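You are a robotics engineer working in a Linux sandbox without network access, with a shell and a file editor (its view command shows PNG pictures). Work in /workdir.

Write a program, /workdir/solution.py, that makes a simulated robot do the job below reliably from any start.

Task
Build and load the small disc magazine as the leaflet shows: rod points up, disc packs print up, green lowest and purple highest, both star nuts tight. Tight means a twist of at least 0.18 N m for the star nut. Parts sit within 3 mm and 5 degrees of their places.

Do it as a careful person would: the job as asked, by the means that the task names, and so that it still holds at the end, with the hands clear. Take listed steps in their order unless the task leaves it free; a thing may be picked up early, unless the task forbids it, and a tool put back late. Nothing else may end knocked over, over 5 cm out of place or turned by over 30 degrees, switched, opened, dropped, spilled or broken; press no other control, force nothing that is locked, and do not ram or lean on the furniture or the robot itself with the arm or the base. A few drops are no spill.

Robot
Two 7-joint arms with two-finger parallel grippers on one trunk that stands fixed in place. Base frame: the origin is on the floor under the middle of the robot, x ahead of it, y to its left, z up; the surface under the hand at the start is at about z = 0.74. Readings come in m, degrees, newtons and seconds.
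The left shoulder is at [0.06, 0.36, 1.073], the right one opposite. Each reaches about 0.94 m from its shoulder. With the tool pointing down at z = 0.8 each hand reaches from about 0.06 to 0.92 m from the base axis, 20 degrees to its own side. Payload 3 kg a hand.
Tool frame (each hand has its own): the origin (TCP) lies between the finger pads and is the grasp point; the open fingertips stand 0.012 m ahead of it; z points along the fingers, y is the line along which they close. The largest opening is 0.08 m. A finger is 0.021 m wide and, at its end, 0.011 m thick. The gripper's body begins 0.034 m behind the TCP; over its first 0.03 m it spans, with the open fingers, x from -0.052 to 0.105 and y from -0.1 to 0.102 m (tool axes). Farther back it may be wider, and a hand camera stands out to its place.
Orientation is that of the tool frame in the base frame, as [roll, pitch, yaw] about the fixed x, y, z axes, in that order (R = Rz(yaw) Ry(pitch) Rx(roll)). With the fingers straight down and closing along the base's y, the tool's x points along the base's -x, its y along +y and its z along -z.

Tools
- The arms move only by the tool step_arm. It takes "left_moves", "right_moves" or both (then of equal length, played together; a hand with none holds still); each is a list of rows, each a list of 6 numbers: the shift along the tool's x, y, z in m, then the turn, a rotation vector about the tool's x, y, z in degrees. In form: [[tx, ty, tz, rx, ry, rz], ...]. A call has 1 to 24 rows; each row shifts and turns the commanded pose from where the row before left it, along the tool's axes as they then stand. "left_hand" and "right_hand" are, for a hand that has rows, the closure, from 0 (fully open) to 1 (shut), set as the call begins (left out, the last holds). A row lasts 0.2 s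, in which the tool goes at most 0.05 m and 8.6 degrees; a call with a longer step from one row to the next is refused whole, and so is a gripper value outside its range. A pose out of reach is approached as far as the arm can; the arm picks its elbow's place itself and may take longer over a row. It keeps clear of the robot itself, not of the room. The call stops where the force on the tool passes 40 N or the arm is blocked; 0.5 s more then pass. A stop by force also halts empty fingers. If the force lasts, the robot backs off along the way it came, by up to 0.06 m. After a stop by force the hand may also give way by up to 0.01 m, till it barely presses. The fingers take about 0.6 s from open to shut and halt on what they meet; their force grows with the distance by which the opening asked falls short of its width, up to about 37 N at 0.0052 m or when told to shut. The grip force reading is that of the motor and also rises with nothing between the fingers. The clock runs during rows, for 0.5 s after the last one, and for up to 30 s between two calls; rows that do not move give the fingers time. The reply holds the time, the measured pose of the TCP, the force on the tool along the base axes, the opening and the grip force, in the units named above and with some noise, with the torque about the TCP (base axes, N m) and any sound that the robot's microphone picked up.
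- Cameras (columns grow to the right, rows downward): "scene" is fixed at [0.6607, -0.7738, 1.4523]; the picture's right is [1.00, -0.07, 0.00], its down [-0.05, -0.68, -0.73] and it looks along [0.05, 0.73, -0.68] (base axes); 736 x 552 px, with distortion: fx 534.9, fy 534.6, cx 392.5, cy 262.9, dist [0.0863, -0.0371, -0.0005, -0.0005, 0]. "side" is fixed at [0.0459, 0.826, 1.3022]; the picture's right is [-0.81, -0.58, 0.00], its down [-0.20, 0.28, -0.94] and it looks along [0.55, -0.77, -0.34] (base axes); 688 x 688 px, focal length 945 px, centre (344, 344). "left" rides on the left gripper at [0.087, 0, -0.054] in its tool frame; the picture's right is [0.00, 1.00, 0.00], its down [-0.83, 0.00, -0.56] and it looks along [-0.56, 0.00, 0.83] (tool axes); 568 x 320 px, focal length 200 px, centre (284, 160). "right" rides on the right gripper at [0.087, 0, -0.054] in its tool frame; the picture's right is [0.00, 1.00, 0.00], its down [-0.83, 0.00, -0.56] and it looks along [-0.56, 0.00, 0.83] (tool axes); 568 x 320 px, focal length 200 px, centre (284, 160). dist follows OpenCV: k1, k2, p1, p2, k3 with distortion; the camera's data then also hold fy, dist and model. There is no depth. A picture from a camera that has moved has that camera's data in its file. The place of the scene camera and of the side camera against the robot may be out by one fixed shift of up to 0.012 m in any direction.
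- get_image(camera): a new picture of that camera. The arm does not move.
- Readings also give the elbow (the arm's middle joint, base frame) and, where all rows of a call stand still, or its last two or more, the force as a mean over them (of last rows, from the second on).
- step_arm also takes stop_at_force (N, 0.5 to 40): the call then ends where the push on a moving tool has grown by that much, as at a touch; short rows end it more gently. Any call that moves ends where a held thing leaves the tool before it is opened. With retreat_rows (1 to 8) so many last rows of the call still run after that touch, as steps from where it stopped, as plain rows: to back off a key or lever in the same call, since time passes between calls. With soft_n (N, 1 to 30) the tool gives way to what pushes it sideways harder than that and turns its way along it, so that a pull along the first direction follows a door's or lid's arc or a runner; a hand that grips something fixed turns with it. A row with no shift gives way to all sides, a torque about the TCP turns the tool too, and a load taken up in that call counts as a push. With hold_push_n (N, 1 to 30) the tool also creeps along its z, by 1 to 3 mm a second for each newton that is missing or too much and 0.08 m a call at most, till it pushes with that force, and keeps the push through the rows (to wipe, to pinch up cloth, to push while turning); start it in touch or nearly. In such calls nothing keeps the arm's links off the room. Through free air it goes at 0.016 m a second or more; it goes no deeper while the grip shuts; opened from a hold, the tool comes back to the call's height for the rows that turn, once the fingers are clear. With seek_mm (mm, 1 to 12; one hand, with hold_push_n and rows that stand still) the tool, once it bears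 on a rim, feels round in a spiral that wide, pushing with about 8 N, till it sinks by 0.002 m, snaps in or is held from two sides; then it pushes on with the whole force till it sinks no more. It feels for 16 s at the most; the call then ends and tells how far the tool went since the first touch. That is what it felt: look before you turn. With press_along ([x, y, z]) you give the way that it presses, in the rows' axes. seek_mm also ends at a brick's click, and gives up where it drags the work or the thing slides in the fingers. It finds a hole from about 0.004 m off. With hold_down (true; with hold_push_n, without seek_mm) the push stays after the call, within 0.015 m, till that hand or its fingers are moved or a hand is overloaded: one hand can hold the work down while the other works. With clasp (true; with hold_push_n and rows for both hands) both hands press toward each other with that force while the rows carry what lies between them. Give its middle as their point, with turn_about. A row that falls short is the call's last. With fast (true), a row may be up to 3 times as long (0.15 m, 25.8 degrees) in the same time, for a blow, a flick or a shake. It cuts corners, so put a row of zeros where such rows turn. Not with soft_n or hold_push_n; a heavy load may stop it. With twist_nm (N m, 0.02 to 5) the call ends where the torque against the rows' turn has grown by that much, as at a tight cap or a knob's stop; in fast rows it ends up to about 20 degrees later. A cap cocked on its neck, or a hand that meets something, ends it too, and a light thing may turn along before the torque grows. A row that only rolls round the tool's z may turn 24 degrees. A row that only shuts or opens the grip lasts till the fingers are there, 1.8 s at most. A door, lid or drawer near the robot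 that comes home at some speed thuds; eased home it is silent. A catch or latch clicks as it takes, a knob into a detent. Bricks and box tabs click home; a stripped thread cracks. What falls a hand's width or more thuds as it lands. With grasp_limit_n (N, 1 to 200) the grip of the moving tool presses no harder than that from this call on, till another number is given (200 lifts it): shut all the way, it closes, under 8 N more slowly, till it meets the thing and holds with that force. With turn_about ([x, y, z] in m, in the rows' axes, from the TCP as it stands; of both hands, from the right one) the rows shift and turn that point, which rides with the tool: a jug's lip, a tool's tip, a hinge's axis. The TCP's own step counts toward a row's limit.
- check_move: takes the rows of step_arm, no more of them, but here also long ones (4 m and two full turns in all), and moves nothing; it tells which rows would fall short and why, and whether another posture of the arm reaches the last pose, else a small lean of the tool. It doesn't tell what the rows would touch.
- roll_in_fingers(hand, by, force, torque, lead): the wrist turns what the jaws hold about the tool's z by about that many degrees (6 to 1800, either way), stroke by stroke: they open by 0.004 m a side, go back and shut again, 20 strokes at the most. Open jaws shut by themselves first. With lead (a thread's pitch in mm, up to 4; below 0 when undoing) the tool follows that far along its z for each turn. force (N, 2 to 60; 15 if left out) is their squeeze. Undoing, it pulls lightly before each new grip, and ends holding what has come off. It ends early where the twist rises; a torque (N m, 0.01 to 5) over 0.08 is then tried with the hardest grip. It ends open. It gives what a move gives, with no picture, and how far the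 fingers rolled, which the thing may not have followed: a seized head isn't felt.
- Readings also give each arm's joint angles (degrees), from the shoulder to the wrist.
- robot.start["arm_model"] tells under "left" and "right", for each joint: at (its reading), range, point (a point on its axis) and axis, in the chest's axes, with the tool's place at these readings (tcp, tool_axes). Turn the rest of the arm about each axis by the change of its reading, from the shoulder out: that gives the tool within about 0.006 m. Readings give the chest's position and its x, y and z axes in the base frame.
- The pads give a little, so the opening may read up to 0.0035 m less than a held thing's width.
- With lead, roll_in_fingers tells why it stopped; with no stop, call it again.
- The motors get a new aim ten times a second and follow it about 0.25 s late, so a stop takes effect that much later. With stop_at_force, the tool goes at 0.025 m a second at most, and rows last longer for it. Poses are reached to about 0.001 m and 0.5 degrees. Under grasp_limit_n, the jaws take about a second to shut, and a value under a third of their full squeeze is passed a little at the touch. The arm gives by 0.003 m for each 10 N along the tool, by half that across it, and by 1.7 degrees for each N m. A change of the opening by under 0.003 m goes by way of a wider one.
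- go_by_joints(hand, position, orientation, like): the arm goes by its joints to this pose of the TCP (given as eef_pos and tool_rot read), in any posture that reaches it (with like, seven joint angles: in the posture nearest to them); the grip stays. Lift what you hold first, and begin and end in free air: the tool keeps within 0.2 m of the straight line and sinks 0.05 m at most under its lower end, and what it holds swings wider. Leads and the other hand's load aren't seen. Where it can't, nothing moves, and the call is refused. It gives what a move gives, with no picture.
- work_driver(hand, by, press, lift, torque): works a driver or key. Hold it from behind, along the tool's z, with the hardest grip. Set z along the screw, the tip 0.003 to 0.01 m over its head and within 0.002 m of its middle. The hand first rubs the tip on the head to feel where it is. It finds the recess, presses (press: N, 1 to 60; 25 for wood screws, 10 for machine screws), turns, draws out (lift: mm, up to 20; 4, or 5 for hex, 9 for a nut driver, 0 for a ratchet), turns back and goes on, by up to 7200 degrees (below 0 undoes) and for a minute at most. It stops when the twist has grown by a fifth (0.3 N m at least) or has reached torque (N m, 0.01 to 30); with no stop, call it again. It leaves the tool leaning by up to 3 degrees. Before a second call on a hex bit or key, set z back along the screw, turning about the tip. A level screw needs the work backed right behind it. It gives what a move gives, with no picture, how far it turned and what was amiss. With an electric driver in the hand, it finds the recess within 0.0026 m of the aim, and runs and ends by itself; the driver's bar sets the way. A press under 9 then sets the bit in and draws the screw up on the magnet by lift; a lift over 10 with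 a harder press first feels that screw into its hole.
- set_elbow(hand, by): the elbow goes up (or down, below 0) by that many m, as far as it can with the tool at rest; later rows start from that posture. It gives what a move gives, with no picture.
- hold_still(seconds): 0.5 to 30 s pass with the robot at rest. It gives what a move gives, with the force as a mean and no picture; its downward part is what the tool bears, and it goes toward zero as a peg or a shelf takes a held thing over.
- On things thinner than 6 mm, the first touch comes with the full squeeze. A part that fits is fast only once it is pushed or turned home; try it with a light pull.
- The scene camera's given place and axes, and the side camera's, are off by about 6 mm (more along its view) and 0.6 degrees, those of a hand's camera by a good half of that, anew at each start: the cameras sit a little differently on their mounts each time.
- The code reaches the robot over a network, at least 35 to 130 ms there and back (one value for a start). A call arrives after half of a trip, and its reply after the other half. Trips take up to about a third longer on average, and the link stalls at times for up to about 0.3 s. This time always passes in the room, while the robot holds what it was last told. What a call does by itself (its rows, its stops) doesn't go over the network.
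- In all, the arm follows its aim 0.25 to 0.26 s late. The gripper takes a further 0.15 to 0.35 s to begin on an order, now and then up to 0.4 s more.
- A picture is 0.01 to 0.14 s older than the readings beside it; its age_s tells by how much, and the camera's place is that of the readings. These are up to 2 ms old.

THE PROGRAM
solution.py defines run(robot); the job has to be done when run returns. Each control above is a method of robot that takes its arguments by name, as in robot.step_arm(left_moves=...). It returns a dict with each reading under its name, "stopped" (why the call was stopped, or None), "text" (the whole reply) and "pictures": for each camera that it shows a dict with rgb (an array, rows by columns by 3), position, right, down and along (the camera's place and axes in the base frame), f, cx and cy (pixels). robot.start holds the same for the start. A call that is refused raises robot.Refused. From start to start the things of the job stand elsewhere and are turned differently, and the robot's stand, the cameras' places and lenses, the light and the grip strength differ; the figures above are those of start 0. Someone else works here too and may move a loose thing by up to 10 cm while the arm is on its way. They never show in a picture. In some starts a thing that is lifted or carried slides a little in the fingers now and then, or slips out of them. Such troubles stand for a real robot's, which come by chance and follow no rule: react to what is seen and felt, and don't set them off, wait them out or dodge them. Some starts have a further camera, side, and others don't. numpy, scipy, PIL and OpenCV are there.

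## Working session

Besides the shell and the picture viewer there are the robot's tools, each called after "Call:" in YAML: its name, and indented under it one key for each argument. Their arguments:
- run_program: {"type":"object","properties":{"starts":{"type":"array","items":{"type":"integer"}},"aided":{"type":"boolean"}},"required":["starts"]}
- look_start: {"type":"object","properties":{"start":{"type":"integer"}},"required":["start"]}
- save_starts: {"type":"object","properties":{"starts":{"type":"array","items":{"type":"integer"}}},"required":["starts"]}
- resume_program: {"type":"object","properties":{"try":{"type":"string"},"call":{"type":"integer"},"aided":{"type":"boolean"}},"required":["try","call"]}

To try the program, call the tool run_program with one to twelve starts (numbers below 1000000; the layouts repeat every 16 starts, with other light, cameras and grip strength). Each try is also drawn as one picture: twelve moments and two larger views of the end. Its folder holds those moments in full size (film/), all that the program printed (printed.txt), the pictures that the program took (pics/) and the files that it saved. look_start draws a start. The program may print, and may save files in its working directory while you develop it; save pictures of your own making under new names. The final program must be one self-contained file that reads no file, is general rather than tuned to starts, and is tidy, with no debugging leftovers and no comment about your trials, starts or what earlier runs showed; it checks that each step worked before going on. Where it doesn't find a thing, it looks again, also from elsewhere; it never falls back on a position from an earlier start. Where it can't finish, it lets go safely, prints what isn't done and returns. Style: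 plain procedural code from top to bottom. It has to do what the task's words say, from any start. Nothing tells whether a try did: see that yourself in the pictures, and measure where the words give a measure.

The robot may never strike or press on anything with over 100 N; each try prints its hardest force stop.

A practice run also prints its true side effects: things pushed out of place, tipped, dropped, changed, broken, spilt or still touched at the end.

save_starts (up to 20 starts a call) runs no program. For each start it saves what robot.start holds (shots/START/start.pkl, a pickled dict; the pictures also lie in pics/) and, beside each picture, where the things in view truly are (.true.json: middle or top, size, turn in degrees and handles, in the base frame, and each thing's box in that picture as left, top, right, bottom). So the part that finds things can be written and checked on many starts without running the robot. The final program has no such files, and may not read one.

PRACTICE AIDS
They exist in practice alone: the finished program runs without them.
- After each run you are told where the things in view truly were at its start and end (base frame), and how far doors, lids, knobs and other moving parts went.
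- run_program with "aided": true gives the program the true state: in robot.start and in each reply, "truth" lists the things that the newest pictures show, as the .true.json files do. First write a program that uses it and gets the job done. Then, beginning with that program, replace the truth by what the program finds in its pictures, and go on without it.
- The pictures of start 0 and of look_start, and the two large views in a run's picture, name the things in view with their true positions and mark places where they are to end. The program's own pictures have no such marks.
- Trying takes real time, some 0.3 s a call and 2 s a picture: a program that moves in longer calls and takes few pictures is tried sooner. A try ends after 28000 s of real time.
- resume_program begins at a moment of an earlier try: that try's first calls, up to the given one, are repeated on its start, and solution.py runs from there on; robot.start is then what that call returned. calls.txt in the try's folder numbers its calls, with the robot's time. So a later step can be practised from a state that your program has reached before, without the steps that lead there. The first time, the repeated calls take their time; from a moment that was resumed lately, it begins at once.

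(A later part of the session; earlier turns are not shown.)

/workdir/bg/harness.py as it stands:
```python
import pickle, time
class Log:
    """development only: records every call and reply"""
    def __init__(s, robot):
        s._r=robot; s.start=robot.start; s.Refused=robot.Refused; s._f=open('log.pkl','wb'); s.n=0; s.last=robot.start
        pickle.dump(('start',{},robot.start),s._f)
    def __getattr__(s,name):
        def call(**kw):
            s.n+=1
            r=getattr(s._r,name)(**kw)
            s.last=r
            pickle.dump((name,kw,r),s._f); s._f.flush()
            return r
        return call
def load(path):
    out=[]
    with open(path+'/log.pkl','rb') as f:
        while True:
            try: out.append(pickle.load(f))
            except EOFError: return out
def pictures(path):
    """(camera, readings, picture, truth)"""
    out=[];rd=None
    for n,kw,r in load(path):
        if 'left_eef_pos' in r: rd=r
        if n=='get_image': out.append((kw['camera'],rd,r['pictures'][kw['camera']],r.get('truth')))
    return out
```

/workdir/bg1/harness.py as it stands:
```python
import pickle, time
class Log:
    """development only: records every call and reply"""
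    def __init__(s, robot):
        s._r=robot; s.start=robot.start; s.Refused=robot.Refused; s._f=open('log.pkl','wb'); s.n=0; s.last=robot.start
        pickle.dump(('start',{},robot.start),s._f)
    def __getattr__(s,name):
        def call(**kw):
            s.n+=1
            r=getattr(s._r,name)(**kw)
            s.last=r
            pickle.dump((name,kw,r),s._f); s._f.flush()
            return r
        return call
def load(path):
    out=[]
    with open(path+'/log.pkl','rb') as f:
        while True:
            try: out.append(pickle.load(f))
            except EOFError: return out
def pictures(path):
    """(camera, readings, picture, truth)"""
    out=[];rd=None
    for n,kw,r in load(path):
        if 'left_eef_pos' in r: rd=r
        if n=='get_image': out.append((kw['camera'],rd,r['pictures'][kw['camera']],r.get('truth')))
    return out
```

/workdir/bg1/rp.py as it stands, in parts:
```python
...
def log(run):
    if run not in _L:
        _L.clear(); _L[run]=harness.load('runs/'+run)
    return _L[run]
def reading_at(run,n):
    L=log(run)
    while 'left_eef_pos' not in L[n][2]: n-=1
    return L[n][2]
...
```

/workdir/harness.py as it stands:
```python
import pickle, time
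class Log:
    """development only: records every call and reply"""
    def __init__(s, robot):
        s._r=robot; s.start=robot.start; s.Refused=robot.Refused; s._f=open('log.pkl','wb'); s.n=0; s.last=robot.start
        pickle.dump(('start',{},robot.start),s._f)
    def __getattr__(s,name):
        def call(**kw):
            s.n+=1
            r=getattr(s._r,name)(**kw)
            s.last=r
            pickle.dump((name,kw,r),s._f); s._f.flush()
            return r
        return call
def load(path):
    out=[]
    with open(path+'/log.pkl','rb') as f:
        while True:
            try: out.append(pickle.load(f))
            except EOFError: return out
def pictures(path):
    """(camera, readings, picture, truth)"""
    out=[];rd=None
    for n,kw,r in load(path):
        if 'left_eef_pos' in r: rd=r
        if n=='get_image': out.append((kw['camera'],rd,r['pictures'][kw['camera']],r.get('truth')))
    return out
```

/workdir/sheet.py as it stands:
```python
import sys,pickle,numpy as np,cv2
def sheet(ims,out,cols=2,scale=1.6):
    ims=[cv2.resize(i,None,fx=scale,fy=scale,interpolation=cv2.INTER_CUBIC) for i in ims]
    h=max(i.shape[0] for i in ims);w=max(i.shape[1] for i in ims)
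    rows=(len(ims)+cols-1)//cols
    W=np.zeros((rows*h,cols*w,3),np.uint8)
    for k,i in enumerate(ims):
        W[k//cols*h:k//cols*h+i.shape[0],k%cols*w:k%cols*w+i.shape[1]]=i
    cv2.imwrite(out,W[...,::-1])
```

```bash
cd /workdir && grep -v "supports" runs/023_start83/dbg.txt | cut -c1-200 | sed -n 3,40p; cat > x.py <<'EOF'
from harness import load
import numpy as np,re,sys
L=load('runs/023_start83')
n=[int(re.findall(r'\d+',l)[0]) for l in open('runs/023_start83/dbg.txt') if 'DBG drag' in l][-1]
for j in range(n,n+22):
    r=L[j][2];T=[(t['centre'],t['yaw'],t['tilt']) for t in r.get('truth') or [] if t['name']=='guide rod' and t['tilt']>3]
    print(j,L[j][0],r.get('time'),r.get('left_eef_pos'),r.get('right_eef_pos'),r.get('stopped'),T)
EOF
python x.py | cut -c1-220; for s in 80 87 88; do grep -A14 "True t" runs/023_start$s/dbg.txt | cut -c1-150; done
```

```text
[36] DBG plan rod 2 left 2.9 [  0.819   0.194   0.84   -8.611  -5.084 -59.44 ] [  0.615   0.077   0.825  18.      0.    -90.   ] False t 72.9
[39] DBG measure rod 2 [0.3 0.3] 0.95
[42] DBG measure rod 2 [ 0.1 -0.1] 0.95
[47] DBG grip rod 2 left 0.0091 [15.9 -0.  91. ] [-0.4, 0.6, 0.0]
[50] DBG slide rod 2 0 2.31 2.31
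[52] DBG slide rod 2 23 2.63 1.96
[68] DBG search rod 2 [0.615 0.071 0.745] 0.83 [0.6158 0.0763 0.745 ] [-0.001 -1.     0.   ]
[68] DBG FOUND rod 2 [0.6158 0.0763 0.745 ] tilt 90.0 truth [{'centre': [0.615, 0.077, 0.745], 'yaw': 180.0, 'tilt': 90, 'foot_top_z': [0.739, 0.751]}]
[68] DBG drag rod 2 right [  0.64    0.074   0.761 -14.    -28.    180.   ] [-0.08  0.    0.  ] 0 False
[72] DBG measure rod 2 [0.6 1. ] 0.91
[96] DBG search rod 2 [0.536 0.076 0.745] 0.8 [0.5518 0.0782 0.7448] [-0.057 -0.998 -0.006]
[96] DBG FOUND rod 2 [0.5518 0.0782 0.7448] tilt 90.3 truth [{'centre': [0.551, 0.079, 0.745], 'yaw': 177.0, 'tilt': 90, 'foot_top_z': [0.74, 0.75]}]
[96] TRIAL ang 0 along 0 open 0 lean [-14. -28. 180.] pull [-70.   0.] moved [-64.   2.] axis [-0. -1.] -> [-0.06 -1.  ]
[96] DBG drag rod 2 left [  0.551   0.081   0.766  28.     14.    -60.   ] [0.003 0.06  0.   ] 0 True
[98] DBG measure rod 2 [ 0.9 -0. ] 0.95
[117] DBG search rod 2 [0.555 0.138 0.745] 0.85 [0.5514 0.1317 0.745 ] [-0.051 -0.999 -0.   ]
[117] DBG FOUND rod 2 [0.5514 0.1317 0.745 ] tilt 90.0 truth [{'centre': [0.551, 0.132, 0.745], 'yaw': 177.0, 'tilt': 90, 'foot_top_z': [0.739, 0.751]}]
[117] TRIAL ang 90 along 0 open 0 lean [ 28.  14. -60.] pull [ 3. 60.] moved [-0. 54.] axis [-0.06 -1.  ] -> [-0.05 -1.  ]
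[117] DBG drag rod 2 right [  0.576   0.153   0.76  -14.    -28.    165.   ] [-0.08   0.004  0.   ] 0 False
[121] DBG measure rod 2 [0.8 0.9] 0.96
[143] DBG search rod 2 [0.472 0.136 0.745] 0.19 [ 0.7482 -0.0561  0.801 ] [0. 0. 1.]
[152] DBG hints [(0.83, [0.82, -0.63]), (0.81, [1.01, 0.57]), (0.77, [1.03, 0.58]), (0.77, [0.97, -0.14]), (0.73, [0.97, -0.14]), (0.68, [1.02, 0.57]), (0.67, [0.98, -0.14]), (0.66, [0.98, -0.13])]
[164] DBG search rod 2 [ 0.815 -0.626  0.767] 0.53 [ 0.9168 -0.6446  0.745 ] [-1. -0. -0.]
[176] DBG search rod 2 [ 0.917 -0.645  0.745] 0.49 [ 0.9682 -0.6441  0.745 ] [ 1.    -0.008  0.   ]
[188] DBG search rod 2 [ 0.968 -0.644  0.745] 0.47 [ 1.0368 -0.6455  0.745 ] [-1.     0.003  0.   ]
[200] DBG search rod 2 [ 1.037 -0.646  0.745] 0.52 [ 0.954  -0.6343  0.745 ] [-1.     0.005 -0.   ]
[212] DBG search rod 2 [ 0.954 -0.634  0.745] 0.47 [ 1.005  -0.6457  0.745 ] [-1.    -0.003  0.   ]
[224] DBG search rod 2 [ 1.005 -0.646  0.745] 0.5 [ 1.0333 -0.6349  0.745 ] [-1.     0.009  0.   ]
[236] DBG search rod 2 [1.012 0.569 0.762] 0.42 [0.9663 0.5743 0.745 ] [-1.    -0.017 -0.   ]
[236] ERROR    if 'exp' in mode:importlib.import_module(mode['exp']).go(P,robot,mode,p)
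                     ~~~~~~~~~~~~~~~~~~~~~~~~~~~~~~~~~~~~~~~^^^^^^^^^^^^^^^^
  File "/workdir/exp4.py", line 32, in go
    for t in mode['trials']:P.persist(trial,*t)
                            ~~~~~~~~~^^^^^^^^^^
  File "/workdir/prog.py", line 1623, in persist
    if action(*arguments):
       ~~~~~~^^^^^^^^^^^^
  File "/workdir/exp4.py", line 30, in trial
117 get_image None None None None [([0.551, 0.132, 0.745], 177.0, 90)]
118 step_arm 331.2 [0.4997, 0.4203, 1.0495] [0.499, -0.4201, 1.0517] None [([0.551, 0.132, 0.745], 177.0, 90)]
119 step_arm 336.6 [0.4997, 0.4201, 1.0496] [0.5726, 0.1303, 0.9349] None [([0.551, 0.132, 0.745], 177.0, 90)]
120 step_arm 337.9 [0.4996, 0.4203, 1.0496] [0.5747, 0.1537, 0.9301] None [([0.551, 0.132, 0.745], 177.0, 90)]
121 get_image None None None None [([0.551, 0.132, 0.745], 177.0, 90)]
122 step_arm 339.9 [0.4997, 0.42, 1.0496] [0.5746, 0.1536, 0.9301] None [([0.551, 0.132, 0.745], 177.0, 90)]
123 step_arm 342.6 [0.4996, 0.4201, 1.0496] [0.5771, 0.1539, 0.7898] None [([0.551, 0.132, 0.745], 177.0, 90)]
124 step_arm 343.8 [0.4997, 0.42, 1.0496] [0.5762, 0.1535, 0.7895] None [([0.551, 0.132, 0.745], 177.0, 90)]
125 step_arm 346.4 [0.4996, 0.42, 1.0497] [0.576, 0.1534, 0.7602] None [([0.551, 0.132, 0.745], 177.0, 90)]
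126 step_arm 351.8 [0.4997, 0.42, 1.0496] [0.5049, 0.1574, 0.7607] None [([0.375, -0.427, 0.005], 124.0, 90)]
127 step_arm 353.1 [0.4997, 0.42, 1.0496] [0.4963, 0.1577, 0.7601] None [([0.475, -0.571, 0.005], -56.0, 90)]
128 step_arm 354.3 [0.4997, 0.42, 1.0496] [0.4964, 0.1572, 0.7798] None [([0.52, -0.637, 0.005], 124.0, 90)]
129 step_arm 356.5 [0.4996, 0.42, 1.0496] [0.4963, 0.1579, 0.9304] None [([0.523, -0.642, 0.005], -56.0, 90)]
130 step_arm 361.9 [0.4997, 0.4202, 1.0495] [0.4997, -0.3973, 1.0429] None [([0.523, -0.642, 0.005], -56.0, 90)]
131 step_arm 362.8 [0.4995, 0.4203, 1.0496] [0.4998, -0.4202, 1.047] None [([0.523, -0.642, 0.005], -56.0, 90)]
132 step_arm 365.4 [0.4727, 0.1349, 0.9194] [0.4997, -0.4211, 1.0474] None [([0.523, -0.642, 0.005], -56.0, 90)]
133 get_image None None None None [([0.523, -0.642, 0.005], -56.0, 90)]
134 step_arm 368.8 [0.423, 0.1632, 0.9309] [0.4998, -0.4206, 1.0475] None [([0.523, -0.642, 0.005], -56.0, 90)]
135 get_image None None None None [([0.523, -0.642, 0.005], -56.0, 90)]
136 step_arm 371.0 [0.472, 0.1361, 0.9105] [0.5, -0.4208, 1.0474] None [([0.523, -0.642, 0.005], -56.0, 90)]
137 get_image None None None None [([0.523, -0.642, 0.005], -56.0, 90)]
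138 step_arm 374.2 [0.4707, 0.1352, 0.9093] [0.5, -0.4208, 1.0474] None [([0.523, -0.642, 0.005], -56.0, 90)]
[337] DBG plan rod 4 left 1.4 [ 0.643  0.351  0.753 -0.083 -0.266 72.707] [ 0.748 -0.005  0.841  0.    -0.    89.991] True t 763.0
[340] DBG measure rod 4 [-0.   0.1] 0.99
[343] DBG measure rod 4 [0.2 0.1] 0.98
[351] DBG grip rod 4 left 0.009 [50.1  0.   8.1] [1.0, -0.9, 1.0]
[354] DBG slide rod 4 0 2.81 2.81
[357] DBG slide rod 4 0 3.02 3.02
[368] DBG grip rod 4 right 0.0094 [-0.6  0.  88.9] [0.2, 0.0, 0.2]
[372] DBG slide rod 4 0 2.95 2.95
[375] DBG slide rod 4 1 3.58 3.58
[389] DBG lower rod 4 0 [0.9 0.3 0.8] lowest -4.0 [-0.5, 0.5, 0.0]
[393] DBG seated rod 4 0.94
[393] DBG plan rod 3 left 2.8 [   0.823    0.21     0.84    14.619   -3.359 -102.94 ] [   0.748   -0.056    0.843    6.337  -13.596 -155.009] False t 
[396] DBG measure rod 3 [0.3 0.1] 0.92
[399] DBG measure rod 3 [-0.3 -0. ] 0.95
[410] DBG grip rod 3 left 0.0093 [-23.3  -0.   88.9] [-0.5, 0.7, -0.5]
[143] DBG plan rod 1 left 1.12 [  0.637   0.047   0.756  15.492 -12.807  44.463] [ 0.748 -0.105  0.841  0.    -0.    89.955] True t 268.5
[146] DBG measure rod 1 [0.1 0.3] 0.98
[149] DBG measure rod 1 [0.3 0.2] 0.97
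[154] DBG grip rod 1 left 0.0088 [22.8  0.   4.4] [-0.6, -0.4, 0.1]
[157] DBG slide rod 1 0 3.4 3.4
[160] DBG slide rod 1 -1 2.91 2.91
[169] DBG grip rod 1 right 0.009 [ 0.2  0.  89.3] [0.2, 0.0, 0.6]
[173] DBG slide rod 1 -1 3.3 3.3
[176] DBG slide rod 1 1 3.23 3.23
[180] DBG lower rod 1 0 [0.7 0.2 0.7] lowest -4.0 [-1.1, 0.8, 0.2]
[184] DBG seated rod 1 0.95
[184] DBG plan rod 4 left 1.63 [  0.841   0.168   0.842 -25.314 -16.099 -57.544] [  0.748  -0.156   0.845 -22.997 -19.265 -50.045] False t 346.2
[187] DBG measure rod 4 [-0.9  0.4] 0.87
[190] DBG measure rod 4 [ 0.5 -0. ] 0.87
[195] DBG grip rod 4 left 0.0088 [46.7 -0.  81. ] [0.0, -0.5, -0.5]
[202] DBG plan rod 1 left 0.77 [   0.596   -0.241    0.756  -16.615   11.227 -119.697] [ 0.748 -0.005  0.841  0.    -0.    90.093] True t 389.6
[204] DBG measure rod 1 [0.5 1.1] 0.76
[207] DBG measure rod 1 [0.5 0.6] 0.94
[211] DBG grip rod 1 left 0.0088 [33.  -0.   0.6] [0.3, 1.2, -0.3]
[214] DBG slide rod 1 0 2.11 2.11
[216] DBG slide rod 1 0 2.47 2.47
[227] DBG grip rod 1 right 0.0091 [-0.7 -0.  89.4] [-1.3, -1.2, -0.2]
[231] DBG slide rod 1 0 3.28 3.28
[234] DBG slide rod 1 4 2.94 2.24
[248] DBG lower rod 1 0 [ 0.2  0.3 -2.7] lowest -4.0 [0.4, -0.1, 1.3]
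[252] DBG seated rod 1 0.94
[252] DBG plan rod 4 left 2.82 [  0.809   0.265   0.84    8.576   5.143 -59.049] [   0.748   -0.056    0.843    3.435   -9.391 -159.907] False t 470.3
[255] DBG measure rod 4 [-0.2  0.2] 0.98
[258] DBG measure rod 4 [-0.   0.1] 0.95
[263] DBG grip rod 4 left 0.0089 [-16.    0.   90.8] [0.4, 0.7, -0.3]
```

```bash
cd /workdir && grep -H "DBG slide" runs/023_*/dbg.txt | awk '{n=NF; if ($(n-2)>=3) print}' | cut -c6-120; cat > x.py <<'EOF'
from rp import *
from sheet import sheet
ims=[]
for run,n in (('023_start83',52),('022_start72',205),('023_start88',234)):
    L=log(run);p=L[n][2]['pictures'];c=L[n][1]['camera'];im=p[c]['rgb'][:, 124:444]
    ims.append(cv2.resize(im,None,fx=2,fy=2,interpolation=cv2.INTER_CUBIC))
    rd=reading_at(run,n);print(rd[c+'_eef_pos'],[(t['centre'],t['tilt']) for t in L[n][2]['truth'] if t['name']=='guide rod'])
sheet(ims,'v/a.png',3,1)
EOF
python x.py
```

```text
023_start80/dbg.txt:[413] DBG slide rod 3 22 2.25 2.07
023_start83/dbg.txt:[52] DBG slide rod 2 23 2.63 1.96
023_start87/dbg.txt:[87] DBG slide cylinder 7 1.9 1.88
023_start88/dbg.txt:[234] DBG slide rod 1 4 2.94 2.24
[0.615, 0.078, 0.8665] [([0.78, 0.278, 0.801], 0), ([0.8, 0.236, 0.801], 0), ([0.615, 0.105, 0.818], 28), ([0.84, 0.154, 0.801], 0)]
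[0.8309, 0.2241, 0.8827] [([0.748, -0.005, 0.801], 0), ([0.831, 0.224, 0.842], 0), ([0.856, 0.185, 0.801], 0), ([0.879, 0.146, 0.801], 0)]
[0.7474, -0.0054, 0.9625] [([0.809, 0.264, 0.801], 0), ([0.832, 0.225, 0.801], 0), ([0.856, 0.185, 0.801], 0), ([0.748, -0.005, 0.925], 0)]
```

View /workdir/v/a.png

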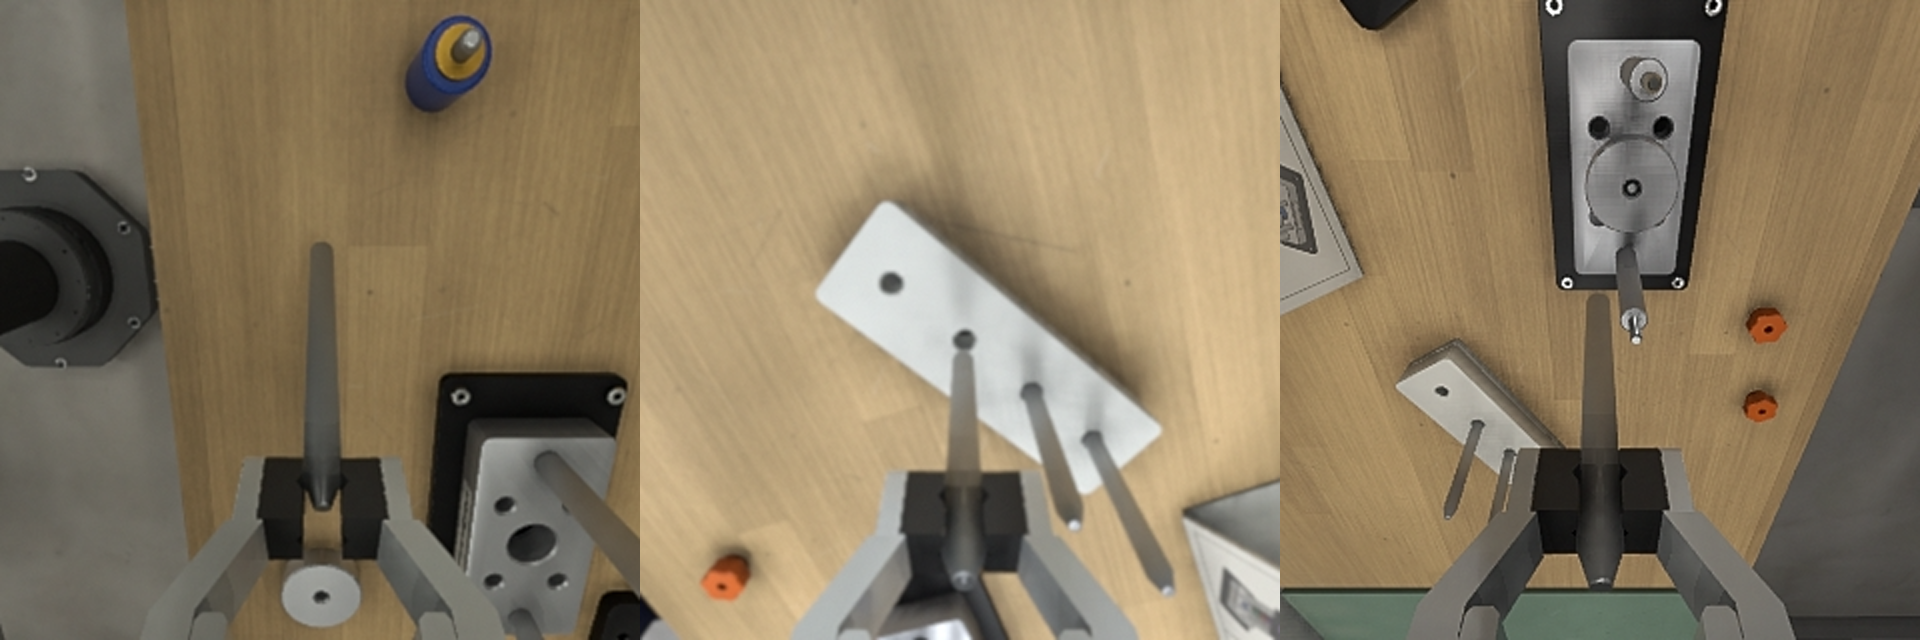

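```bash
cd /workdir && ls && wc -l p?.py prog.py && cat mk.sh && cat modes.json | head -50
```

```text
__pycache__
ba0.py
bg
bg1
bgrun.sh
c1.py
c2.py
c3.py
c4.py
c5.py
c6.py
c7.py
cases
cases.py
data.py
dev.py
dev_solution.py
devlib.py
ed.py
exp1.py
exp2.py
exp3.py
exp4.py
geo.py
h1.py
h2.py
h3.py
handviz.py
harness.py
lost.py
mk.sh
mkheld.py
modes.json
motion.py
moved.py
old
ortho.py
p1.py
p2.py
p3.py
p4.py
p5.py
p6.py
pics
pp.py
prog.py
prog_v1.py
rp.py
runs
safe_v1.py
sheet.py
shots
showlog.py
sl.py
slides.py
slides2.py
solution.py
start0
t.py
t1.py
t10.py
t11.py
t12.py
t13.py
t14.py
t15.py
t16.py
t17.py
t2.py
t3.py
t4.py
t5.py
t6.py
t7.py
t8.py
t9.py
tab.py
touches.py
v
viz.py
x.py
   329 p1.py
   189 p2.py
   224 p3.py
   319 p4.py
   310 p5.py
   282 p6.py
     7 pp.py
  1653 prog.py
  3313 total
#!/bin/sh
cd /workdir; cat p[0-9].py > prog.py
{"default": {}, "80": {"exp": "exp4", "name": "rod 4", "yaw": 90, "trials": [[0, 0, 0, 0.07], [90, 0, 0, 0.06], [0, 1, 0, 0.07], [30, 0, 0, 0.07]]}, "82": {"exp": "exp4", "name": "rod 3", "yaw": 0, "trials": [[0, 0, 0.08, 0.07], [90, 0, 0.08, 0.06], [0, 2, 0.08, 0.07]], "lean": 30}, "83": {"exp": "exp4", "name": "rod 2", "yaw": -90, "trials": [[0, 0, 0, 0.07], [90, 0, 0, 0.06], [0, 1, 0, 0.07], [30, 0, 0, 0.07]], "lean": 30}, "85": {"exp": "exp4", "name": "cylinder", "yaw": 90, "trials": [[0, 0, 0, 0.07], [90, 0, 0, 0.06]], "steps": 2}, "87": {"exp": "exp4", "name": "rod 1", "yaw": 45, "trials": []}, "88": {"exp": "exp4", "name": "rod 1", "yaw": -120, "trials": []}, "91": {"exp": "exp4", "name": "cylinder", "yaw": -45, "trials": [], "steps": 2}, "93": {"exp": "exp4", "name": "cylinder", "yaw": 170, "trials": [[0, 0, 0.08, 0.07], [90, 0, 0.08, 0.06]], "steps": 2, "lean": 30}}
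```

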